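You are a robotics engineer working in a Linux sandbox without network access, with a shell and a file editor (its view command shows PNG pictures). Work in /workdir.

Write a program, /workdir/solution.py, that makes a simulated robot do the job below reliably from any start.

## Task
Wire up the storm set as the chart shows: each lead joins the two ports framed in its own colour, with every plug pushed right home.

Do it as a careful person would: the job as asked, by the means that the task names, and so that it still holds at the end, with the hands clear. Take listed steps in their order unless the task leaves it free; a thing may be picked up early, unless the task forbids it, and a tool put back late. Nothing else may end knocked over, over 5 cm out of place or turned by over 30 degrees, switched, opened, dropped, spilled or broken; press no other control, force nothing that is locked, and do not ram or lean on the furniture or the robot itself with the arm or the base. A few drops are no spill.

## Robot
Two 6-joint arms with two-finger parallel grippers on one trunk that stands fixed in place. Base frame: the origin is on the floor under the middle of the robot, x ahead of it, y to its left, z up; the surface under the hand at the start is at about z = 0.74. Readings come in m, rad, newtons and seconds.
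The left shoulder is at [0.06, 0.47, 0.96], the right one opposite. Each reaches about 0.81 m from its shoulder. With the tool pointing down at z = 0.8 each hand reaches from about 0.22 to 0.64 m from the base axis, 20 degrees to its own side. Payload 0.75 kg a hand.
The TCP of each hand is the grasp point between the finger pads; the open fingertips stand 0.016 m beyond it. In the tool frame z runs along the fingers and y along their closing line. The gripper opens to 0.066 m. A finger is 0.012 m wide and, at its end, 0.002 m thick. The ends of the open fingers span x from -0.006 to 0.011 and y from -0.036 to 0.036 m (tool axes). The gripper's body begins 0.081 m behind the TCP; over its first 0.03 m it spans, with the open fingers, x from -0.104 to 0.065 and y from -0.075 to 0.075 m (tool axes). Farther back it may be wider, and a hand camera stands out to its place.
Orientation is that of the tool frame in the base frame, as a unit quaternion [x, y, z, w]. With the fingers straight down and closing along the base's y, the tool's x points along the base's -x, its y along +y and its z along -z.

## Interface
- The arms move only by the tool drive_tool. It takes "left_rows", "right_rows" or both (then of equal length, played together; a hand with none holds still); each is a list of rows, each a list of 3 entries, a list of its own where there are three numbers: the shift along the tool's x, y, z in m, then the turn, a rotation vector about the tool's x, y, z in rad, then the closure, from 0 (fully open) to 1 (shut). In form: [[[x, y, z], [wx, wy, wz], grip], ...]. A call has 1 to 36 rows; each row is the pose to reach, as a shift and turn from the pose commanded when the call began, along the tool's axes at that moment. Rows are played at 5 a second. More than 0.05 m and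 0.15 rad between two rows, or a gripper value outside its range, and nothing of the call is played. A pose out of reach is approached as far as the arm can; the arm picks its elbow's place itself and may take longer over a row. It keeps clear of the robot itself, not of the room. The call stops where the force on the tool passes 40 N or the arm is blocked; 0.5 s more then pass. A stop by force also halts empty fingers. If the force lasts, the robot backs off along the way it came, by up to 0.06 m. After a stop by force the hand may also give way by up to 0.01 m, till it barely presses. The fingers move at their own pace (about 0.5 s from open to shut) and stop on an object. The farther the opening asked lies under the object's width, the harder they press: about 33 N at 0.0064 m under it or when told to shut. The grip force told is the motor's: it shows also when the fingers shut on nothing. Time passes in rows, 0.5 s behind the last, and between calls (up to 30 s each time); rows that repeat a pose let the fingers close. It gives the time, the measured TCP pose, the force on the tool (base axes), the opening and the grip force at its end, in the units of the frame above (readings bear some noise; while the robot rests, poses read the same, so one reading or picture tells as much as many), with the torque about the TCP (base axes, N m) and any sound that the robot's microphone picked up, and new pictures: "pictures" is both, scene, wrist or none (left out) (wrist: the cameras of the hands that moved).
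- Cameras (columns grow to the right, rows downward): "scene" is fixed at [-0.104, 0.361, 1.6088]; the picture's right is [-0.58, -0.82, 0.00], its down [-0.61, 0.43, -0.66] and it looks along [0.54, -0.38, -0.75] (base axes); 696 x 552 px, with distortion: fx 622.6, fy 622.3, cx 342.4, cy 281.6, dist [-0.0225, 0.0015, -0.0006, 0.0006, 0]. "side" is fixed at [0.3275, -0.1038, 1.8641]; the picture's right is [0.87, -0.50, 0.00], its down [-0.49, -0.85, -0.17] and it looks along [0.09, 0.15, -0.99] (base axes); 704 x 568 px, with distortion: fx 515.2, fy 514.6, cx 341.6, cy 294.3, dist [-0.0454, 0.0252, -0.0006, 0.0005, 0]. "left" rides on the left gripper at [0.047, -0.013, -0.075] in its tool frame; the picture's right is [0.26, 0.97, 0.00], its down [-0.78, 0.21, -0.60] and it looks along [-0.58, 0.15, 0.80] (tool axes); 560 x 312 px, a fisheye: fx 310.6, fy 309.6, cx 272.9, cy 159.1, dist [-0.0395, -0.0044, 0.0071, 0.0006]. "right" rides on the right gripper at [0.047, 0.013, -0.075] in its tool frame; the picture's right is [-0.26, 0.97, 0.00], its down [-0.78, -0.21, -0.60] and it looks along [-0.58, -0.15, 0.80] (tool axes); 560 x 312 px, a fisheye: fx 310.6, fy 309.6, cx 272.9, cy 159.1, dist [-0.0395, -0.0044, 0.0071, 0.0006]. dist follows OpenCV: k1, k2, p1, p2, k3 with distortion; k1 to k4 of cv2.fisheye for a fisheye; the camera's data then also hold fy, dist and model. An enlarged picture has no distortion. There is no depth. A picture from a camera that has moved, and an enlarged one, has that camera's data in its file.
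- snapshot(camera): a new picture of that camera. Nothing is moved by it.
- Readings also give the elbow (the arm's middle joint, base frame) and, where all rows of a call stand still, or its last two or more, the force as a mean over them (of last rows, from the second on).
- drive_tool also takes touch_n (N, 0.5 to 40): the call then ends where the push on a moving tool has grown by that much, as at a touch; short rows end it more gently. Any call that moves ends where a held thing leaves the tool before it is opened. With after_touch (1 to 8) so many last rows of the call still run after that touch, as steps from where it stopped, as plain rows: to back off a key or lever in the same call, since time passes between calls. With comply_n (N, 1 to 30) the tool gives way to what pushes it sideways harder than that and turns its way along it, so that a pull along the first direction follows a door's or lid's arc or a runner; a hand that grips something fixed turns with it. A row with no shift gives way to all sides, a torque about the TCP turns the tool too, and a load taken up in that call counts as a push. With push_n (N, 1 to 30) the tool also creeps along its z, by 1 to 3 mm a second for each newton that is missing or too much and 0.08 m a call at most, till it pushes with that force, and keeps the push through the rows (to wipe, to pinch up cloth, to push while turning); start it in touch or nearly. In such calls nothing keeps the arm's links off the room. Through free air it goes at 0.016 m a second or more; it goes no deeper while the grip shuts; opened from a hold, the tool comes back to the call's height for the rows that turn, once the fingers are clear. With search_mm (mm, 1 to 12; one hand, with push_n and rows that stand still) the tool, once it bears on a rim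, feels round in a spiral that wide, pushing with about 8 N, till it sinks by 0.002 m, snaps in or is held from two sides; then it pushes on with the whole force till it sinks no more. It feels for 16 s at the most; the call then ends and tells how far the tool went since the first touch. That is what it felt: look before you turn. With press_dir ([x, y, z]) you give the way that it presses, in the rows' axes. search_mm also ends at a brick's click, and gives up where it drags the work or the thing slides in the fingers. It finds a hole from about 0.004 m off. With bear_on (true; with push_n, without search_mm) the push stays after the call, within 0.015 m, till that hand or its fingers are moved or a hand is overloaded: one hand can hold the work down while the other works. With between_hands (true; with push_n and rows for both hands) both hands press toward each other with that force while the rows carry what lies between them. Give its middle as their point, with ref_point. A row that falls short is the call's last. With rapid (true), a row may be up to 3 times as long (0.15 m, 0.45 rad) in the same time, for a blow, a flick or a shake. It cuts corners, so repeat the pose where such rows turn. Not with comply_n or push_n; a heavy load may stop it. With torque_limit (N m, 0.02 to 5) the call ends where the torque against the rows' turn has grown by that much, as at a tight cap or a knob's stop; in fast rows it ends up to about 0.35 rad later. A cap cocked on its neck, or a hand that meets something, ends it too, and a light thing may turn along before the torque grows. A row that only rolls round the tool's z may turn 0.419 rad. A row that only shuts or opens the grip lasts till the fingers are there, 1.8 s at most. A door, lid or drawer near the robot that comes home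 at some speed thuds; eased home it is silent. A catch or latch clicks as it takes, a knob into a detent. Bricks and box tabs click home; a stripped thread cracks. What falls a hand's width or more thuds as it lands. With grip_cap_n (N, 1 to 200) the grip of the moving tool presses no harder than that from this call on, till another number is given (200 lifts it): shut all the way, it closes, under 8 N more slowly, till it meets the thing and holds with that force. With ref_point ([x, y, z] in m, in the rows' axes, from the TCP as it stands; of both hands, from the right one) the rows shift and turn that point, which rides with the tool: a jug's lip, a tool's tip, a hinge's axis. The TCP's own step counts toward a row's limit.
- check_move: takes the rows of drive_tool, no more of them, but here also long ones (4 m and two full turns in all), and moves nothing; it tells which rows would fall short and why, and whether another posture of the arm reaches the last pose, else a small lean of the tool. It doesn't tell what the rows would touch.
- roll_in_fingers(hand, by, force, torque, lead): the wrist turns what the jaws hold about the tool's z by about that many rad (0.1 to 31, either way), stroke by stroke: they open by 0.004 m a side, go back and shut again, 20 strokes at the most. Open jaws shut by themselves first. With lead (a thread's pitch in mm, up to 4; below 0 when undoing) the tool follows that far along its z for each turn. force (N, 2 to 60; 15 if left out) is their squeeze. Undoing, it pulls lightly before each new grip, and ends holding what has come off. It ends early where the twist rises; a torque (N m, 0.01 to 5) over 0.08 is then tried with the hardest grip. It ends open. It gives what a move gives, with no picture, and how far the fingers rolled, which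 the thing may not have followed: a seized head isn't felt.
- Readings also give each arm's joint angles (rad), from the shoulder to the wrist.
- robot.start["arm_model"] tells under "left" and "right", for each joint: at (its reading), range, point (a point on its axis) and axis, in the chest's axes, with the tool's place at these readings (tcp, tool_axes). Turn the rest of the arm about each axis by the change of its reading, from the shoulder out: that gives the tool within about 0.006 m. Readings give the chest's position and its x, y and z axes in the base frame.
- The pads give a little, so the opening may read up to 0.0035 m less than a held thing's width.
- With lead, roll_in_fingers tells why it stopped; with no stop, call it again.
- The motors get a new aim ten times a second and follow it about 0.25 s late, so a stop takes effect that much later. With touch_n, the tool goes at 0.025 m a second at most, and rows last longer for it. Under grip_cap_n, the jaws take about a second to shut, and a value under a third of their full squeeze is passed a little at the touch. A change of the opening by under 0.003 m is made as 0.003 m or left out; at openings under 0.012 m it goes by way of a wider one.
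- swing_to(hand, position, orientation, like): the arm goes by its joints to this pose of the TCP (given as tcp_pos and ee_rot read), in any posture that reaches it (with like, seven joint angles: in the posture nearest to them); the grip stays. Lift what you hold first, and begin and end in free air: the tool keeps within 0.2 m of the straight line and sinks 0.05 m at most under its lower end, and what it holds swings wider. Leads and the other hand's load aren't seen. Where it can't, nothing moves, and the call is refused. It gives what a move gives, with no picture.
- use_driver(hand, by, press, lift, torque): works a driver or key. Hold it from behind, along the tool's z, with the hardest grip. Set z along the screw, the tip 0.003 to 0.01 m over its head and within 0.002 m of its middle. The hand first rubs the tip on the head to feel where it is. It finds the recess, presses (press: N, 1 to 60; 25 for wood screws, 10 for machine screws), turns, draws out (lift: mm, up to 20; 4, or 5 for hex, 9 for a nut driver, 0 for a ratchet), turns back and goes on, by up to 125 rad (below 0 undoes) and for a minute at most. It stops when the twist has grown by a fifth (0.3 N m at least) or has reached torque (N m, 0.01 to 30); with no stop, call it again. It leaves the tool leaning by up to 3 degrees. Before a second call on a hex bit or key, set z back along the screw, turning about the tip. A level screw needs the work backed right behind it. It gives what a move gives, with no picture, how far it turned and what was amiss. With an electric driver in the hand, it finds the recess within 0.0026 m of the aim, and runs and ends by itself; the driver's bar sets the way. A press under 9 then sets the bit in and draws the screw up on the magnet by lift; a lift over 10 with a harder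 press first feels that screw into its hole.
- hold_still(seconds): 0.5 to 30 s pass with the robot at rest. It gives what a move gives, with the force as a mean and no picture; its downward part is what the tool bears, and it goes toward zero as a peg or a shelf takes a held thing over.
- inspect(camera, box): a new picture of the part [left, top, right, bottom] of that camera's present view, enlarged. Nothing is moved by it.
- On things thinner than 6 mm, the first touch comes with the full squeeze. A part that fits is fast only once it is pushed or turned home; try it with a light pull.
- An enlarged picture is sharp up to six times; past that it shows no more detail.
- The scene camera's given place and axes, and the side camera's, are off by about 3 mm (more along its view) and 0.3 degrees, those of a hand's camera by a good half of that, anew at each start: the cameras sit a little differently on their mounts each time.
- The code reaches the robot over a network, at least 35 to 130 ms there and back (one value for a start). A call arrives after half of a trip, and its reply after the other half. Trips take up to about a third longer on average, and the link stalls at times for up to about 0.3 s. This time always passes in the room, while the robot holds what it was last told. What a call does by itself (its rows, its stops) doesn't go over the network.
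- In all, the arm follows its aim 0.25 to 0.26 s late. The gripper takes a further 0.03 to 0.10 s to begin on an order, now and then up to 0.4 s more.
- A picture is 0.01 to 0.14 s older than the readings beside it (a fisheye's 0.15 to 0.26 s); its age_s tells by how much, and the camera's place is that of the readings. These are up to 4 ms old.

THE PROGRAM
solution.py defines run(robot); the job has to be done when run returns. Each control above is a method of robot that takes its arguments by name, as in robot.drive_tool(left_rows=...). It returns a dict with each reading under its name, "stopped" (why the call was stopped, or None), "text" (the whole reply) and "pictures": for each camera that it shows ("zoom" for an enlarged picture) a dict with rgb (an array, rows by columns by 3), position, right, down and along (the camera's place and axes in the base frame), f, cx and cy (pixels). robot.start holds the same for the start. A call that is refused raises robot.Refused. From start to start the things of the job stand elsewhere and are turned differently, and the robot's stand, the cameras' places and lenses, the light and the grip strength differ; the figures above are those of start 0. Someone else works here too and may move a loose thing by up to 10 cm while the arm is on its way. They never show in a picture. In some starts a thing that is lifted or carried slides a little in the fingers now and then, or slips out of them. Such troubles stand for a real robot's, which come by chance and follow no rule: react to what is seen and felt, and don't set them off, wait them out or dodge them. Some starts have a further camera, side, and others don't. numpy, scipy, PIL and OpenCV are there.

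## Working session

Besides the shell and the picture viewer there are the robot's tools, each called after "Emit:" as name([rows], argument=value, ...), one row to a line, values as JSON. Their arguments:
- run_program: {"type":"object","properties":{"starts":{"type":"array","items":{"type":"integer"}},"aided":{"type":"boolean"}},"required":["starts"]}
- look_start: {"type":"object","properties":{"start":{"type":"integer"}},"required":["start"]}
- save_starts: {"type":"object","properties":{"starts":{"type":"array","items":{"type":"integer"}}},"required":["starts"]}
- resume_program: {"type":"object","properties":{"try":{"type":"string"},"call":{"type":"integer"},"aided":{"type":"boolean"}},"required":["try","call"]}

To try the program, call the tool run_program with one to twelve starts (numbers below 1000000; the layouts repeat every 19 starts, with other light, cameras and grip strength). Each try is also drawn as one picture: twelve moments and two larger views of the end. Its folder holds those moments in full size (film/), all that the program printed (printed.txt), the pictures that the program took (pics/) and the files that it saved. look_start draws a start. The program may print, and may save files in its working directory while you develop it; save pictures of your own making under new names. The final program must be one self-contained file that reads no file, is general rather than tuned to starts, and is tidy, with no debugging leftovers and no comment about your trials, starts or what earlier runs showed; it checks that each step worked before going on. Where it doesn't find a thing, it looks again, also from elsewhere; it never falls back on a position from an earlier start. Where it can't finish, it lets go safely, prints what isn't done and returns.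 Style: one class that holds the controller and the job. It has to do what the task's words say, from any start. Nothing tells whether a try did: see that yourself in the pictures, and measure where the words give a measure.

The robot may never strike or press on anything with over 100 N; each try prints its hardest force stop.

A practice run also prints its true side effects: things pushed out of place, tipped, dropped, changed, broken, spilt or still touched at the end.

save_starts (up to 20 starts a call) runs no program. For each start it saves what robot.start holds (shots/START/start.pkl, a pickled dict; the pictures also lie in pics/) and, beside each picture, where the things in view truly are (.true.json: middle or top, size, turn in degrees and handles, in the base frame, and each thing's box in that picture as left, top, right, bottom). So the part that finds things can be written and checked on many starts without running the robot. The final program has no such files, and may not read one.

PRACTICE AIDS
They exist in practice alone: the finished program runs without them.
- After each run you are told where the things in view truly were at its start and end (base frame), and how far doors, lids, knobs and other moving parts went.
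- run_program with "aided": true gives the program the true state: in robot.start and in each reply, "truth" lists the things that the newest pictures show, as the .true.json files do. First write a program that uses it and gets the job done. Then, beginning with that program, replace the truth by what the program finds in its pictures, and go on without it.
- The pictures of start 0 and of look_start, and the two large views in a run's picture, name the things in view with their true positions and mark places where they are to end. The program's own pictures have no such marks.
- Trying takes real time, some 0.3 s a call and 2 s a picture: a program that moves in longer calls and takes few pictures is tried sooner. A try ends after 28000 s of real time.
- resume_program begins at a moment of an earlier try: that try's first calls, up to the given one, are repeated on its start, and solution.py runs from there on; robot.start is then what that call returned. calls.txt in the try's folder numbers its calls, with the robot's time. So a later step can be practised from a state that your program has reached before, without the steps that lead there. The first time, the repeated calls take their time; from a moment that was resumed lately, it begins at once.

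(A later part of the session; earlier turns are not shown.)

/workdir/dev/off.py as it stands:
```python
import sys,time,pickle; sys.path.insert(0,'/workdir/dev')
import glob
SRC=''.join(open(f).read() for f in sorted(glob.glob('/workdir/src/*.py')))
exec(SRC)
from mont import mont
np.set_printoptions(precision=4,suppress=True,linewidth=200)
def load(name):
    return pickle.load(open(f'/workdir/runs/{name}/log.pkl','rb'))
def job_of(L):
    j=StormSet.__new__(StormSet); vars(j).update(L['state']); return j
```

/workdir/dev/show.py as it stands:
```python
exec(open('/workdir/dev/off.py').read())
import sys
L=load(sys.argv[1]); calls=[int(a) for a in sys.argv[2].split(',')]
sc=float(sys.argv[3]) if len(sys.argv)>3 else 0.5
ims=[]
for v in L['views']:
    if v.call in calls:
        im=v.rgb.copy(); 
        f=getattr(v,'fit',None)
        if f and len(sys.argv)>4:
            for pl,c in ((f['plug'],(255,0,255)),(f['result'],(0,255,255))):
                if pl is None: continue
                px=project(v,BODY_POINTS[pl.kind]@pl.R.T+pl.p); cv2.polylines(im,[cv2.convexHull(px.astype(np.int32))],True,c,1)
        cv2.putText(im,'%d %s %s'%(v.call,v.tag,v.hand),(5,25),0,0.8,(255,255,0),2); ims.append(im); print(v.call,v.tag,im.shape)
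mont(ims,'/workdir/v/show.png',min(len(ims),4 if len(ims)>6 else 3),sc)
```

Emit:
run_program(starts=[4,11,17,8,9,12,14,15,16,18,2,6], aided=true)

```text
start 4: the program ran to its end; ended at 501 s after 364 calls; force stops 0; side effects: none; picture: runs/014_start4/film.png
truly, at the start (base frame, m): yellow lead middle [0.406, 0.27, 0.743]; yellow round plug middle [0.452, 0.41, 0.747], turned -18.0 degrees; yellow round plug middle [0.36, 0.129, 0.747], turned 162.0 degrees; red lead middle [0.3, 0.219, 0.743]; red round plug middle [0.295, 0.367, 0.747], turned 2.0 degrees; red round plug middle [0.305, 0.071, 0.747], turned -178.0 degrees; white lead middle [0.445, -0.275, 0.743]; white flat plug middle [0.444, -0.099, 0.747], turned 0.0 degrees; white round plug middle [0.446, -0.45, 0.747], turned -180.0 degrees; blue lead middle [0.382, -0.095, 0.743]; blue flat plug middle [0.429, 0.087, 0.747], turned -15.0 degrees; blue round plug middle [0.335, -0.278, 0.747], turned 165.0 degrees; green lead middle [0.306, -0.215, 0.743]; green flat plug middle [0.312, -0.012, 0.747], turned -2.0 degrees; green round plug middle [0.3, -0.418, 0.747], turned 178.0 degrees; wiring chart middle [0.695, 0.045, 0.928], turned -77.0 degrees
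truly, at the end (base frame, m): yellow lead middle [0.383, 0.309, 0.774]; yellow round plug middle [0.461, 0.365, 0.78], turned 89.0 degrees; yellow round plug middle [0.461, 0.252, 0.78], turned -90.0 degrees; red lead middle [0.381, 0.142, 0.769]; red round plug middle [0.461, 0.198, 0.78], turned -90.0 degrees; red round plug middle [0.461, 0.105, 0.78], turned -90.0 degrees; white lead middle [0.383, -0.064, 0.76]; white flat plug middle [0.46, 0.045, 0.78], turned -90.0 degrees; white round plug middle [0.46, -0.16, 0.78], turned -89.0 degrees; blue lead middle [0.387, -0.137, 0.766]; blue flat plug middle [0.46, -0.005, 0.78], turned -90.0 degrees; blue round plug middle [0.461, -0.265, 0.78], turned -90.0 degrees; green lead middle [0.399, -0.215, 0.772]; green flat plug middle [0.46, -0.056, 0.78], turned -88.0 degrees; green round plug middle [0.461, -0.375, 0.78], turned -90.0 degrees
All plugs are home.

start 11: the program ran to its end; ended at 591 s after 436 calls; force stops 0; side effects: none; picture: runs/014_start11/film.png
truly, at the start (base frame, m): yellow lead middle [0.384, 0.29, 0.743]; yellow round plug middle [0.437, 0.427, 0.747], turned -17.0 degrees; yellow round plug middle [0.34, 0.151, 0.747], turned 169.0 degrees; red lead middle [0.395, 0.34, 0.744]; red round plug middle [0.361, 0.484, 0.747], turned 12.0 degrees; red round plug middle [0.426, 0.195, 0.747], turned -169.0 degrees; white lead middle [0.43, -0.102, 0.743]; white flat plug middle [0.448, 0.074, 0.747], turned -7.0 degrees; white round plug middle [0.42, -0.278, 0.747], turned 177.0 degrees; blue lead middle [0.449, -0.29, 0.743]; blue flat plug middle [0.453, -0.104, 0.747], turned 2.0 degrees; blue round plug middle [0.443, -0.477, 0.747], turned 179.0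 degrees; green lead middle [0.343, -0.213, 0.743]; green flat plug middle [0.356, -0.01, 0.747], turned -4.0 degrees; green round plug middle [0.329, -0.416, 0.747], turned 176.0 degrees
truly, at the end (base frame, m): yellow lead middle [0.383, 0.302, 0.77]; yellow round plug middle [0.461, 0.365, 0.78], turned -90.0 degrees; yellow round plug middle [0.46, 0.252, 0.78], turned -90.0 degrees; red lead middle [0.381, 0.143, 0.767]; red round plug middle [0.461, 0.198, 0.78], turned -90.0 degrees; red round plug middle [0.461, 0.105, 0.78], turned -90.0 degrees; white lead middle [0.384, -0.052, 0.766]; white flat plug middle [0.46, 0.045, 0.78], turned 91.0 degrees; white round plug middle [0.46, -0.16, 0.78], turned 91.0 degrees; blue lead middle [0.387, -0.138, 0.766]; blue flat plug middle [0.46, -0.006, 0.78], turned -89.0 degrees; blue round plug middle [0.461, -0.265, 0.78], turned -90.0 degrees; green lead middle [0.398, -0.214, 0.773]; green flat plug middle [0.46, -0.056, 0.78], turned -89.0 degrees; green round plug middle [0.461, -0.375, 0.78], turned -90.0 degrees
All plugs are home.

start 17: the program ran to its end; ended at 610 s after 444 calls; force stops 0; side effects: none; picture: runs/014_start17/film.png
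truly, at the start (base frame, m): yellow lead middle [0.416, 0.139, 0.743]; yellow round plug middle [0.421, 0.287, 0.747], turned -2.0 degrees; yellow round plug middle [0.412, -0.01, 0.747], turned 178.0 degrees; red lead middle [0.356, 0.326, 0.743]; red round plug middle [0.371, 0.473, 0.747], turned -6.0 degrees; red round plug middle [0.341, 0.178, 0.747], turned 174.0 degrees; white lead middle [0.492, -0.085, 0.744]; white flat plug middle [0.497, 0.09, 0.747], turned 2.0 degrees; white round plug middle [0.47, -0.26, 0.748], turned 169.0 degrees; blue lead middle [0.486, -0.158, 0.744]; blue flat plug middle [0.465, 0.028, 0.747], turned 10.0 degrees; blue round plug middle [0.492, -0.345, 0.747], turned 180.0 degrees; green lead middle [0.335, -0.149, 0.743]; green flat plug middle [0.31, 0.053, 0.747], turned 7.0 degrees; green round plug middle [0.36, -0.35, 0.747], turned -173.0 degrees
truly, at the end (base frame, m): yellow lead middle [0.433, 0.353, 0.77]; yellow round plug middle [0.511, 0.415, 0.78], turned -90.0 degrees; yellow round plug middle [0.51, 0.302, 0.78], turned -90.0 degrees; red lead middle [0.431, 0.193, 0.769]; red round plug middle [0.51, 0.248, 0.78], turned -90.0 degrees; red round plug middle [0.51, 0.155, 0.78], turned -90.0 degrees; white lead middle [0.431, -0.014, 0.767]; white flat plug middle [0.51, 0.095, 0.78], turned -90.0 degrees; white round plug middle [0.51, -0.11, 0.781], turned -89.0 degrees; blue lead middle [0.438, -0.088, 0.765]; blue flat plug middle [0.511, 0.045, 0.78], turned -90.0 degrees; blue round plug middle [0.511, -0.215, 0.78], turned -90.0 degrees; green lead middle [0.448, -0.165, 0.772]; green flat plug middle [0.51, -0.006, 0.78], turned -89.0 degrees; green round plug middle [0.51, -0.325, 0.78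], turned -90.0 degrees
Setback: the white cord is not between the fingers
All plugs are home.

start 8: the program ran to its end; ended at 589 s after 441 calls; force stops 0; side effects: none; picture: runs/014_start8/film.png
truly, at the start (base frame, m): yellow lead middle [0.443, 0.118, 0.743]; yellow round plug middle [0.488, 0.259, 0.747], turned -18.0 degrees; yellow round plug middle [0.399, -0.024, 0.747], turned 162.0 degrees; red lead middle [0.418, 0.225, 0.743]; red round plug middle [0.461, 0.367, 0.747], turned -17.0 degrees; red round plug middle [0.374, 0.084, 0.747], turned 163.0 degrees; white lead middle [0.466, -0.23, 0.745]; white flat plug middle [0.481, -0.057, 0.747], turned -3.0 degrees; white round plug middle [0.477, -0.4, 0.747], turned -164.0 degrees; blue lead middle [0.458, -0.317, 0.743]; blue flat plug middle [0.456, -0.131, 0.747], turned -1.0 degrees; blue round plug middle [0.463, -0.504, 0.747], turned -177.0 degrees; green lead middle [0.364, -0.274, 0.743]; green flat plug middle [0.356, -0.071, 0.747], turned 2.0 degrees; green round plug middle [0.372, -0.477, 0.747], turned -178.0 degrees
truly, at the end (base frame, m): yellow lead middle [0.444, 0.241, 0.759]; yellow round plug middle [0.511, 0.315, 0.78], turned -90.0 degrees; yellow round plug middle [0.511, 0.202, 0.78], turned -90.0 degrees; red lead middle [0.45, 0.126, 0.761]; red round plug middle [0.511, 0.148, 0.78], turned -90.0 degrees; red round plug middle [0.511, 0.055, 0.78], turned -91.0 degrees; white lead middle [0.434, -0.114, 0.76]; white flat plug middle [0.51, -0.005, 0.78], turned -90.0 degrees; white round plug middle [0.511, -0.21, 0.78], turned -90.0 degrees; blue lead middle [0.437, -0.188, 0.765]; blue flat plug middle [0.51, -0.056,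 0.78], turned -89.0 degrees; blue round plug middle [0.51, -0.315, 0.78], turned -90.0 degrees; green lead middle [0.449, -0.264, 0.772]; green flat plug middle [0.51, -0.105, 0.78], turned -90.0 degrees; green round plug middle [0.511, -0.425, 0.78], turned -90.0 degrees
All plugs are home.

start 9: the program ran to its end; ended at 515 s after 380 calls; force stops 0; side effects: none; picture: runs/014_start9/film.png
truly, at the start (base frame, m): yellow lead middle [0.42, 0.273, 0.743]; yellow round plug middle [0.444, 0.418, 0.747], turned -5.0 degrees; yellow round plug middle [0.397, 0.129, 0.747], turned 176.0 degrees; red lead middle [0.425, 0.284, 0.744]; red round plug middle [0.377, 0.425, 0.747], turned 17.0 degrees; red round plug middle [0.466, 0.141, 0.747], turned -169.0 degrees; white lead middle [0.474, -0.181, 0.743]; white flat plug middle [0.484, -0.006, 0.747], turned -3.0 degrees; white round plug middle [0.465, -0.357, 0.747], turned 177.0 degrees; blue lead middle [0.417, -0.177, 0.743]; blue flat plug middle [0.419, 0.011, 0.747], turned -1.0 degrees; blue round plug middle [0.415, -0.365, 0.747], turned 179.0 degrees; green lead middle [0.369, -0.289, 0.743]; green flat plug middle [0.361, -0.086, 0.747], turned 2.0 degrees; green round plug middle [0.377, -0.492, 0.747], turned -178.0 degrees; wiring chart middle [0.735, 0.039, 0.928], turned -94.0 degrees
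truly, at the end (base frame, m): yellow lead middle [0.433, 0.303, 0.768]; yellow round plug middle [0.511, 0.365, 0.78], turned -90.0 degrees; yellow round plug middle [0.511, 0.252, 0.78], turned -90.0 degrees; red lead middle [0.431, 0.144, 0.769]; red round plug middle [0.511, 0.198, 0.78], turned -90.0 degrees; red round plug middle [0.511, 0.105, 0.78], turned -90.0 degrees; white lead middle [0.432, -0.065, 0.763]; white flat plug middle [0.51, 0.045, 0.78], turned -89.0 degrees; white round plug middle [0.511, -0.16, 0.78], turned -90.0 degrees; blue lead middle [0.437, -0.138, 0.764]; blue flat plug middle [0.51, -0.006, 0.78], turned -89.0 degrees; blue round plug middle [0.51, -0.265, 0.78], turned -90.0 degrees; green lead middle [0.449, -0.214, 0.773]; green flat plug middle [0.51, -0.055, 0.78], turned -90.0 degrees; green round plug middle [0.511, -0.375, 0.78], turned -90.0 degrees
All plugs are home.

start 12: the program ran to its end; ended at 405 s after 313 calls; force stops 0; side effects: none; picture: runs/014_start12/film.png
truly, at the start (base frame, m): yellow lead middle [0.381, 0.174, 0.743]; yellow round plug middle [0.343, 0.318, 0.747], turned 15.0 degrees; yellow round plug middle [0.419, 0.031, 0.747], turned -165.0 degrees; red lead middle [0.318, 0.251, 0.743]; red round plug middle [0.325, 0.399, 0.747], turned -3.0 degrees; red round plug middle [0.311, 0.103, 0.747], turned 177.0 degrees; white lead middle [0.411, -0.224, 0.743]; white flat plug middle [0.399, -0.049, 0.747], turned 4.0 degrees; white round plug middle [0.424, -0.399, 0.747], turned -176.0 degrees; blue lead middle [0.36, -0.283, 0.743]; blue flat plug middle [0.345, -0.096, 0.747], turned 5.0 degrees; blue round plug middle [0.375, -0.471, 0.747], turned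 -176.0 degrees; green lead middle [0.263, -0.12, 0.743]; green flat plug middle [0.264, 0.083, 0.747], turned 0.0 degrees; green round plug middle [0.262, -0.323, 0.747], turned 180.0 degrees; wiring chart middle [0.734, 0.049, 0.928], turned -88.0 degrees
truly, at the end (base frame, m): yellow lead middle [0.383, 0.252, 0.77]; yellow round plug middle [0.46, 0.315, 0.78], turned -90.0 degrees; yellow round plug middle [0.461, 0.202, 0.78], turned -90.0 degrees; red lead middle [0.381, 0.093, 0.767]; red round plug middle [0.46, 0.148, 0.78], turned -90.0 degrees; red round plug middle [0.461, 0.055, 0.78], turned -90.0 degrees; white lead middle [0.383, -0.114, 0.761]; white flat plug middle [0.46, -0.005, 0.78], turned -90.0 degrees; white round plug middle [0.461, -0.21, 0.78], turned -90.0 degrees; blue lead middle [0.387, -0.188, 0.766]; blue flat plug middle [0.46, -0.055, 0.78], turned -90.0 degrees; blue round plug middle [0.46, -0.315, 0.78], turned -89.0 degrees; green lead middle [0.399, -0.265, 0.773]; green flat plug middle [0.46, -0.106, 0.78], turned -90.0 degrees; green round plug middle [0.46, -0.425, 0.781], turned -90.0 degrees
All plugs are home.

start 14: the program ran to its end; ended at 536 s after 400 calls; force stops 0; side effects: none; picture: runs/014_start14/film.png
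truly, at the start (base frame, m): yellow lead middle [0.421, 0.262, 0.743]; yellow round plug middle [0.443, 0.408, 0.747], turned -8.0 degrees; yellow round plug middle [0.4, 0.115, 0.747], turned 172.0 degrees; red lead middle [0.422, 0.348, 0.744]; red round plug middle [0.423, 0.496, 0.747], turned 1.0 degrees; red round plug middle [0.429, 0.2, 0.747], turned -179.0 degrees; white lead middle [0.477, -0.115, 0.743]; white flat plug middle [0.486, 0.06, 0.747], turned -3.0 degrees; white round plug middle [0.469, -0.29, 0.747], turned 177.0 degrees; blue lead middle [0.419, -0.213, 0.743]; blue flat plug middle [0.38, -0.029, 0.747], turned 12.0 degrees; blue round plug middle [0.458, -0.397, 0.747], turned -168.0 degrees; green lead middle [0.358, -0.159, 0.743]; green flat plug middle [0.327, 0.041, 0.747], turned 9.0 degrees; green round plug middle [0.39, -0.36, 0.747], turned -171.0 degrees
truly, at the end (base frame, m): yellow lead middle [0.434, 0.352, 0.768]; yellow round plug middle [0.511, 0.415, 0.78], turned -90.0 degrees; yellow round plug middle [0.511, 0.302, 0.78], turned -90.0 degrees; red lead middle [0.431, 0.193, 0.769]; red round plug middle [0.511, 0.248, 0.78], turned -90.0 degrees; red round plug middle [0.511, 0.155, 0.78], turned -90.0 degrees; white lead middle [0.433, -0.013, 0.761]; white flat plug middle [0.51, 0.095, 0.78], turned -90.0 degrees; white round plug middle [0.511, -0.11, 0.78], turned -90.0 degrees; blue lead middle [0.437, -0.088, 0.766]; blue flat plug middle [0.51, 0.045, 0.78], turned -89.0 degrees; blue round plug middle [0.51, -0.215, 0.78], turned -89.0 degrees; green lead middle [0.449, -0.164, 0.773]; green flat plug middle [0.511, -0.005, 0.78], turned -90.0 degrees; green round plug middle [0.511, -0.325,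 0.78], turned -90.0 degrees
All plugs are home.

start 15: the program ran to its end; ended at 491 s after 359 calls; force stops 0; side effects: none; picture: runs/014_start15/film.png
truly, at the start (base frame, m): yellow lead middle [0.42, 0.329, 0.743]; yellow round plug middle [0.414, 0.477, 0.747], turned 3.0 degrees; yellow round plug middle [0.427, 0.181, 0.747], turned -177.0 degrees; red lead middle [0.365, 0.246, 0.743]; red round plug middle [0.318, 0.386, 0.747], turned 18.0 degrees; red round plug middle [0.411, 0.105, 0.747], turned -162.0 degrees; white lead middle [0.413, -0.138, 0.743]; white flat plug middle [0.4, 0.037, 0.747], turned 4.0 degrees; white round plug middle [0.426, -0.313, 0.747], turned -176.0 degrees; blue lead middle [0.334, -0.13, 0.743]; blue flat plug middle [0.341, 0.058, 0.747], turned -2.0 degrees; blue round plug middle [0.327, -0.318, 0.747], turned 178.0 degrees; green lead middle [0.31, -0.234, 0.743]; green flat plug middle [0.289, -0.032, 0.747], turned 6.0 degrees; green round plug middle [0.331, -0.436, 0.747], turned -174.0 degrees
truly, at the end (base frame, m): yellow lead middle [0.383, 0.352, 0.768]; yellow round plug middle [0.461, 0.415, 0.78], turned -90.0 degrees; yellow round plug middle [0.461, 0.302, 0.78], turned -90.0 degrees; red lead middle [0.39, 0.19, 0.76]; red round plug middle [0.461, 0.248, 0.78], turned -90.0 degrees; red round plug middle [0.461, 0.155, 0.78], turned -90.0 degrees; white lead middle [0.382, -0.013, 0.762]; white flat plug middle [0.46, 0.095, 0.78], turned -90.0 degrees; white round plug middle [0.461, -0.11, 0.78], turned -90.0 degrees; blue lead middle [0.387, -0.088, 0.767]; blue flat plug middle [0.46, 0.044, 0.78], turned -89.0 degrees; blue round plug middle [0.461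, -0.215, 0.78], turned -89.0 degrees; green lead middle [0.399, -0.165, 0.77]; green flat plug middle [0.46, -0.006, 0.78], turned -89.0 degrees; green round plug middle [0.461, -0.325, 0.78], turned -90.0 degrees
All plugs are home.

start 16: the program ran to its end; ended at 862 s after 626 calls; force stops 0; side effects: none; picture: runs/014_start16/film.png
truly, at the start (base frame, m): yellow lead middle [0.442, 0.293, 0.743]; yellow round plug middle [0.442, 0.441, 0.747], turned 0.0 degrees; yellow round plug middle [0.443, 0.145, 0.747], turned -180.0 degrees; red lead middle [0.367, 0.349, 0.743]; red round plug middle [0.374, 0.497, 0.747], turned -3.0 degrees; red round plug middle [0.359, 0.201, 0.747], turned 177.0 degrees; white lead middle [0.447, -0.161, 0.744]; white flat plug middle [0.483, 0.008, 0.747], turned -8.0 degrees; white round plug middle [0.418, -0.331, 0.747], turned 178.0 degrees; blue lead middle [0.455, -0.14, 0.743]; blue flat plug middle [0.422, 0.046, 0.747], turned 10.0 degrees; blue round plug middle [0.488, -0.325, 0.747], turned -170.0 degrees; green lead middle [0.329, -0.159, 0.743]; green flat plug middle [0.342, 0.044, 0.747], turned -4.0 degrees; green round plug middle [0.315, -0.362, 0.747], turned 176.0 degrees
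truly, at the end (base frame, m): yellow lead middle [0.435, 0.352, 0.76]; yellow round plug middle [0.511, 0.415, 0.78], turned -90.0 degrees; yellow round plug middle [0.508, 0.301, 0.779], turned -88.0 degrees; red lead middle [0.436, 0.197, 0.761]; red round plug middle [0.509, 0.248, 0.78], turned -91.0 degrees; red round plug middle [0.511, 0.155, 0.78], turned -90.0 degrees; white lead middle [0.431, -0.014, 0.771]; white flat plug middle [0.51, 0.095, 0.78], turned -89.0 degrees; white round plug middle [0.511, -0.11, 0.78], turned -90.0 degrees; blue lead middle [0.437, -0.088, 0.767]; blue flat plug middle [0.51, 0.045, 0.78], turned -90.0 degrees; blue round plug middle [0.509, -0.215, 0.78], turned -89.0 degrees; green lead middle [0.448, -0.166, 0.769]; green flat plug middle [0.51, -0.006, 0.78], turned -87.0 degrees; green round plug middle [0.511, -0.325, 0.78], turned -90.0 degrees
Setback: stopped in row 5 (left hand): the held thing left the tool; the commanded pose is now the measured one
Setback: the blue plug is not between the fingers
Setback: a pose was out of reach
Setback: an arm did not get where it was sent
Not done: a yellow plug is not home

start 18: the program ran to its end; ended at 393 s after 304 calls; force stops 0; side effects: none; picture: runs/014_start18/film.png
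truly, at the start (base frame, m): yellow lead middle [0.472, 0.057, 0.743]; yellow round plug middle [0.452, 0.203, 0.747], turned 8.0 degrees; yellow round plug middle [0.492, -0.09, 0.747], turned -172.0 degrees; red lead middle [0.353, 0.239, 0.743]; red round plug middle [0.343, 0.387, 0.747], turned 4.0 degrees; red round plug middle [0.362, 0.091, 0.747], turned -176.0 degrees; white lead middle [0.467, -0.153, 0.743]; white flat plug middle [0.451, 0.022, 0.747], turned 5.0 degrees; white round plug middle [0.484, -0.328, 0.747], turned -175.0 degrees; blue lead middle [0.399, -0.27, 0.743]; blue flat plug middle [0.377, -0.083, 0.747], turned 7.0 degrees; blue round plug middle [0.421, -0.457, 0.747], turned -173.0 degrees; green lead middle [0.332, -0.258, 0.743]; green flat plug middle [0.335, -0.055, 0.747], turned -1.0 degrees; green round plug middle [0.329, -0.461, 0.747], turned 179.0 degrees
truly, at the end (base frame, m): yellow lead middle [0.433, 0.252, 0.769]; yellow round plug middle [0.511, 0.315, 0.78], turned -90.0 degrees; yellow round plug middle [0.511, 0.202, 0.78], turned -90.0 degrees; red lead middle [0.431, 0.095, 0.769]; red round plug middle [0.511, 0.148, 0.78], turned -90.0 degrees; red round plug middle [0.51, 0.056, 0.78], turned -92.0 degrees; white lead middle [0.433, -0.114, 0.761]; white flat plug middle [0.51, -0.005, 0.78], turned -90.0 degrees; white round plug middle [0.511, -0.21, 0.78], turned -90.0 degrees; blue lead middle [0.436, -0.188, 0.767]; blue flat plug middle [0.51, -0.056, 0.78], turned -89.0 degrees; blue round plug middle [0.51, -0.315, 0.78], turned -89.0 degrees; green lead middle [0.448, -0.266, 0.773]; green flat plug middle [0.51, -0.106, 0.78], turned -88.0 degrees; green round plug middle [0.511,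 -0.425, 0.78], turned -90.0 degrees
All plugs are home.

start 2: the program ran to its end; ended at 521 s after 375 calls; force stops 0; side effects: none; picture: runs/014_start2/film.png
truly, at the start (base frame, m): yellow lead middle [0.352, 0.19, 0.743]; yellow round plug middle [0.392, 0.333, 0.747], turned -15.0 degrees; yellow round plug middle [0.313, 0.047, 0.747], turned 165.0 degrees; red lead middle [0.482, 0.334, 0.743]; red round plug middle [0.508, 0.479, 0.747], turned -10.0 degrees; red round plug middle [0.456, 0.188, 0.747], turned 170.0 degrees; white lead middle [0.469, -0.181, 0.743]; white flat plug middle [0.468, -0.005, 0.747], turned 0.0 degrees; white round plug middle [0.47, -0.356, 0.747], turned -180.0 degrees; blue lead middle [0.415, -0.273, 0.743]; blue flat plug middle [0.365, -0.093, 0.747], turned 18.0 degrees; blue round plug middle [0.457, -0.456, 0.747], turned -167.0 degrees; green lead middle [0.386, -0.222, 0.744]; green flat plug middle [0.418, -0.026, 0.747], turned -1.0 degrees; green round plug middle [0.353, -0.418, 0.747], turned 176.0 degrees
truly, at the end (base frame, m): yellow lead middle [0.432, 0.306, 0.769]; yellow round plug middle [0.511, 0.365, 0.78], turned -90.0 degrees; yellow round plug middle [0.511, 0.252, 0.78], turned -90.0 degrees; red lead middle [0.43, 0.145, 0.764]; red round plug middle [0.51, 0.198, 0.779], turned -90.0 degrees; red round plug middle [0.509, 0.105, 0.78], turned -90.0 degrees; white lead middle [0.433, -0.064, 0.76]; white flat plug middle [0.51, 0.045, 0.78], turned -89.0 degrees; white round plug middle [0.511, -0.16, 0.78], turned -89.0 degrees; blue lead middle [0.436, -0.137, 0.764]; blue flat plug middle [0.51, -0.006, 0.78], turned -89.0 degrees; blue round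 plug middle [0.511, -0.265, 0.78], turned -90.0 degrees; green lead middle [0.449, -0.214, 0.769]; green flat plug middle [0.51, -0.056, 0.78], turned -89.0 degrees; green round plug middle [0.51, -0.375, 0.78], turned -90.0 degrees
All plugs are home.

start 6: the program ran to its end; ended at 562 s after 419 calls; force stops 0; side effects: none; picture: runs/014_start6/film.png
truly, at the start (base frame, m): yellow lead middle [0.476, 0.351, 0.743]; yellow round plug middle [0.465, 0.499, 0.747], turned 5.0 degrees; yellow round plug middle [0.488, 0.203, 0.747], turned -176.0 degrees; red lead middle [0.4, 0.306, 0.743]; red round plug middle [0.413, 0.454, 0.747], turned -5.0 degrees; red round plug middle [0.386, 0.159, 0.747], turned 175.0 degrees; white lead middle [0.467, -0.139, 0.743]; white flat plug middle [0.441, 0.035, 0.747], turned 9.0 degrees; white round plug middle [0.493, -0.312, 0.747], turned -171.0 degrees; blue lead middle [0.391, -0.2, 0.743]; blue flat plug middle [0.402, -0.012, 0.747], turned -3.0 degrees; blue round plug middle [0.38, -0.388, 0.747], turned 177.0 degrees; green lead middle [0.319, -0.198, 0.743]; green flat plug middle [0.332, 0.004, 0.747], turned -4.0 degrees; green round plug middle [0.307, -0.401, 0.747], turned 176.0 degrees
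truly, at the end (base frame, m): yellow lead middle [0.433, 0.352, 0.769]; yellow round plug middle [0.511, 0.415, 0.78], turned -89.0 degrees; yellow round plug middle [0.511, 0.302, 0.78], turned -90.0 degrees; red lead middle [0.431, 0.193, 0.768]; red round plug middle [0.51, 0.248, 0.78], turned -90.0 degrees; red round plug middle [0.511, 0.155, 0.78], turned -90.0 degrees; white lead middle [0.432, -0.018, 0.762]; white flat plug middle [0.509, 0.093, 0.78], turned -85.0 degrees; white round plug middle [0.511, -0.11, 0.78], turned -90.0 degrees; blue lead middle [0.435, -0.089, 0.766]; blue flat plug middle [0.509, 0.044, 0.78], turned -87.0 degrees; blue round plug middle [0.51, -0.215, 0.78], turned -90.0 degrees; green lead middle [0.447, -0.165, 0.772]; green flat plug middle [0.509, -0.006, 0.78], turned -88.0 degrees; green round plug middle [0.511, -0.325, 0.78], turned -90.0 degrees
All plugs are home.
```

```bash
cd /workdir; python3 dev/sum.py 014; grep -h -A8 "NECK" runs/014_start*/notes.txt | grep -E "NECK|width|lifted" | awk '/NECK/{printf "\n%s %s %s %s %s %s |",$1,$3,$4,$5,$6,$8} /width/{printf " w%s F%s%s%s",$3,$5,$6,$7} /lifted/{printf " l%s",$3}'
```

```text
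2:  wf> rr> rr+ gf+ wf+ bf+ wr+ br+ gr+ rr+ yr+ yr> yr> yr[320 DRAG] yr+ CHECK | real 2149 time 521
4:  yrN> yr+ yr+ rr+ bf/wf> wfN> wf[178 NOSNAP][187 NOSNAP]+ gf+ bf+ wr+ br+ gr+ rr+ CHECK | real 2204 time 501
6:  wf> wf[76 NOSNAP]+ yr> yr+ bfc> bfc> bf+ gf+ wr+ br+ gr+ yr/rrN> rr> rr/yr> yr+ rr+ rr+ CHECK | real 2365 time 562
8:  rr+ yr+ bf/wf> wfN> Syr wf+ bfc> bf+ gf+ wr+ br+ gr+ yr/rrCc[287 DRAG][293 pop] CHECK{309 rr GONE None} Srr yrCc> rr+ yr+ rrc> rr+ CHECK | real 2592 time 589
9:  wfN> wf> rr+ bf[111 NOSNAP]+ wf+ gf> gf+ wr+ br+ gr+ yr+ rr/yr> yrCc[301 DRAG] yr+ rr+ CHECK | real 2339 time 515
11:  wfN> bfN> bf+ rr> rr+ gfc> gfc> wf(172 [12.9] ASKEW ON EDGE)g> wf[196 NOSNAP][205 NOSNAP]+ gf+ wr+ br+ gr+ rr/yr> yr> yr+ yr+ rr+ CHECK | real 2387 time 590
12:  yrc> yr+ wf+ bf+ wr+ br+ yr+ rr+ gf+ gr+ rr+ CHECK | real 1897 time 405
14:  wfN> wf> wf+ yr+ rr+ bf> bfg> bf+ wr+ br> br+ gf+ gr+ Srr yr/rrCc> rr+ yr+ CHECK | real 2245 time 536
15:  yr> yr+ yr/rr> rr+ wfg> wf+ bf+ gf+ wr+ gr+ br+ rr/yr> yr+ rr+ CHECK | real 2083 time 491
16:  yr+ rr> yr/rr> rr+ Srr yr[152 NOSNAP]{156 yr 2.8}[156 AGAIN][166 NOSNAP]{170 yr 2.6}[170 AGAIN][179 NOSNAP]{183 yr 2.6}[183 AGAIN][193 NOSNAP]{197 yr 2.6} rrN> rr+ bf/wf> wfN> wf> bf> wf> bf[324 STOP][324 stopped in row 5 (left hand): the held thing lef][329 REACH][329 a pose was out of reach] wf> gf+ wf[375 DRAG] wf(395 [20.4] ASKEW)g> wf>[423 an arm did not get where it was sent] wf+ bf> bf> wrc> wr+ bf[523 DRAG] bf+ br+ gr+ CHECK{623 yr 3.4} | real 3314 time 862
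17:  yr+ Syr yr+ rr> rr+ Srr bf/wf> wfN> wf[205 NOSNAP]{209 wf 4.3}[209 AGAIN]+ bf+ gf+ rr+ wr/brCc[296 DRAG] wr/brCc[308 DRAG][313 the white cord is not between the fingers] br> br+ gr+ Swr wrCc[390 DRAG] wr+ CHECK | real 2389 time 610
18:  yr+ wf[82 NOSNAP]+ bf+ wr+ gf+ br+ yr+ rr+ gr+ rr+ CHECK | real 1751 time 393

42 left t-15 r-30 b1 c0.85 | w[5.5] F[-3.9,7.9,3.3] l[5.5]
58 right t-15 r-36 b0 c1.19 | w[2.3] F[-2.3,-2.2,1.9] l[2.3]
42 left t0 r-30 b1 c0.77 | w[4.8] F[-1.8,2.0,1.9] l[4.8]
199 left t0 r-42 b0 c1.51 | w[1.2] F[-2.9,1.1,1.4] l[1.2]
253 right t15 r-24 b0 c0.65 | w[5.7] F[-3.7,-4.9,2.4] l[5.7]
171 left t0 r-36 b1 c0.89 | w[4.4] F[-1.4,2.4,1.9] l[4.4]
42 left t30 r-36 b0 c0.97 | w[2.0] F[-3.9,0.7,7.4] l[1.7]
146 right t0 r-36 b0 c0.81 | w[2.0] F[-3.6,-4.6,3.2] l[2.0]
280 left t0 r24 b0 c0.59 | w[4.3] F[2.3,-2.0,-0.4] l[4.3]
104 right t0 r-24 b0 c0.59 | w[4.7] F[-1.0,-2.4,2.4] l[4.7]
41 right t0 r-30 b0 c0.68 | w[2.9] F[2.6,4.0,-0.8] l[2.9]
```

View /workdir/runs/014_start16/film.png

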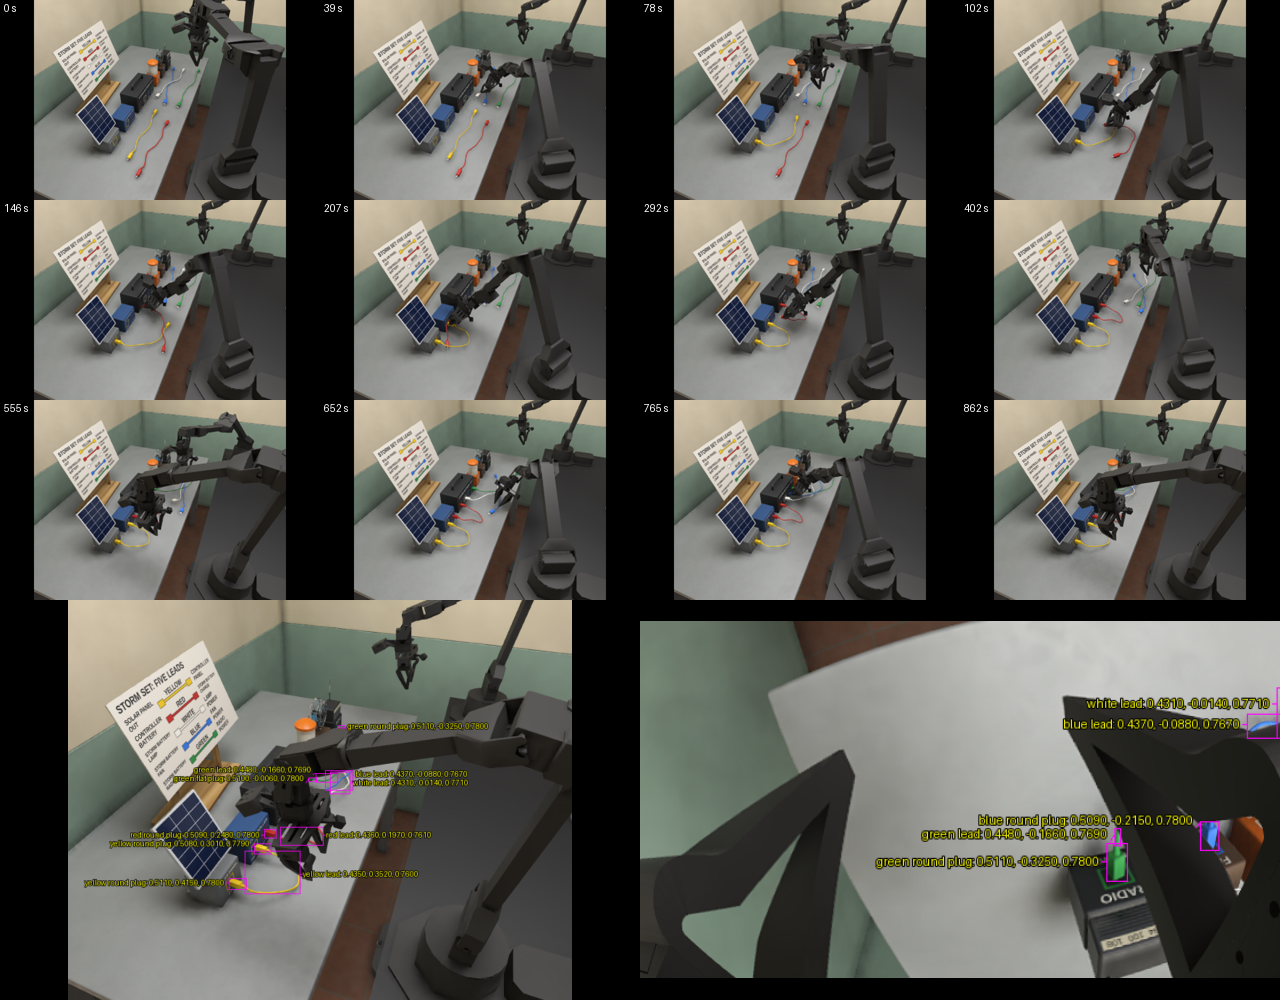

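```bash
cd /workdir && awk '$1>=128 && $1<=184' runs/014_start16/notes.txt | cut -c1-140; python3 dev/show.py 014_start16 135,141,143,156,158,162,197,623 0.45 1
```

```text
134 HANDLE yr  t169 d172 y212 yaw-98 port303 try1 f0  
134   take left t42 r0 b0 l0 c0.45 
136     close n1 [1.9 -2.1 5.2][0.3 -0.7 0.2] q0.90 z746.2
138     at grasp, tool miss [1.3 -0.2 -1.0] F [-5.3, 5.4, 7.8]
139     width [12.9] F [-3.2, 3.7, 6.8] want grip [3.2 0.0 13.8]
140     lifted [12.9]  
142       steer -18.0 r15  tip [-19.5 -2.2 -1.9] F [-3.2, 1.5, 2.7] 
143     grip True [1.6 0.3 12.6] tilt 40.3 yaw 1.3 roll 0.2 q0.81 w [12.9]
143     port moved [0.5 -0.1 -0.4] [-0.0 -0.2 -0.4] tip [-19.6 -2.1 1.4]
144       steer -8.0 r15  tip [-6.3 -0.4 -0.7] F [-3.2, 1.5, 0.6] 
145     grip True [1.2 0.3 13.1] tilt 39.4 yaw 1.1 roll 0.3 q0.70 w [12.9]
145     port moved [0.1 0.0 0.1] [0.0 -0.0 -0.1] tip [-5.8 -0.6 -0.6]
146       steer -5.0 r15  tip [-6.2 0.5 -0.4] F [-0.1, 0.7, -3.1] 
147       steer -2.0 r15  tip [-4.1 0.1 -0.6] F [-3.3, 1.9, 2.9] 
148       steer 1.0 r15  tip [1.0 -0.2 -0.1] F [-3.7, 1.5, 1.1] 
149       steer 4.0 r15 ff0.0 tip [3.2 0.1 0.3] F [-9.5, 3.4, 4.7] 
150       steer 6.2 r15 ff2.5 tip [5.6 0.1 0.0] F [-15.2, 3.1, 4.5] 
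151       steer 8.6 r15 ff5.0 tip [7.7 0.3 0.0] F [-19.6, 0.5, 4.0] 
152       steer 10.7 r15 ff7.5 tip [8.7 0.6 -0.4] F [-30.4, 1.5, 8.0] 
152   NOSNAP
156   short yr [2.8] n5 [-2.8 -0.0 -0.9][14.8 -3.8 0.8] q0.89 z780.2
156 AGAIN yr [2.8]
156   take left t42 r15 b0 l0 c0.40 
158     close n1 [0.3 0.1 -1.0][14.3 -3.8 0.5] q0.77 z780.2
160     at grasp, tool miss [-1.3 -0.2 -0.6] F [-3.4, 1.5, 1.4]
161     width [12.9] F [-7.4, 3.5, 4.5] want grip [4.0 0.0 14.8]
162     grip True [5.7 0.3 15.5] tilt 38.9 yaw 0.6 roll 0.4 q0.83 w [12.9]
162     port moved [0.5 -0.1 -0.4] [0.0 -0.1 -0.0] tip [7.0 0.1 0.4]
163       steer 10.0 r15 ff0.0 tip [7.6 0.1 -0.3] F [-15.4, 2.9, 8.1] 
164       steer 10.6 r15 ff2.5 tip [8.1 0.1 -0.4] F [-24.1, 2.3, 8.6] 
165       steer 11.1 r15 ff5.0 tip [8.1 -0.1 -0.7] F [-29.2, 3.1, 12.2] 
166       steer 11.1 r15 ff7.5 tip [8.3 -0.0 -1.2] F [-33.5, -0.6, 10.4] 
166   NOSNAP
170   short yr [2.6] n5 [-2.5 -0.8 -0.4][15.5 -3.6 2.0] q0.78 z780.2
170 AGAIN yr [2.6]
170   take left t42 r15 b0 l0 c0.40 
172     close n1 [0.8 -0.3 -1.2][15.6 -3.7 2.2] q0.84 z780.0
174     at grasp, tool miss [-1.4 -1.9 0.0] F [-3.3, 2.0, 2.5]
175     width [12.9] F [-9.3, 3.5, 6.3] want grip [4.0 0.0 14.8]
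176     grip True [5.3 0.6 14.9] tilt 36.8 yaw 1.7 roll -1.8 q0.84 w [12.9]
176     port moved [0.8 -0.0 -0.4] [0.0 -0.1 0.0] tip [7.8 0.2 0.7]
177       steer 10.8 r15 ff0.0 tip [8.2 0.1 0.1] F [-12.5, 1.6, 2.0] 
178       steer 11.2 r15 ff2.5 tip [8.3 0.3 -0.8] F [-25.8, 3.2, 11.8] 
179       steer 11.3 r15 ff5.0 tip [8.6 0.4 -1.1] F [-31.6, 2.9, 11.8] 
179   NOSNAP
183   short yr [2.6] n5 [-2.6 0.1 -0.8][13.8 -3.6 1.3] q0.86 z780.2
183 AGAIN yr [2.6]
183   take left t42 r15 b0 l0 c0.40 
143 sight (560, 560, 3)
156 check_port (560, 560, 3)
158 look_closely (560, 560, 3)
162 sight (560, 560, 3)
197 check_port (560, 560, 3)
623 check_port (560, 560, 3)
```

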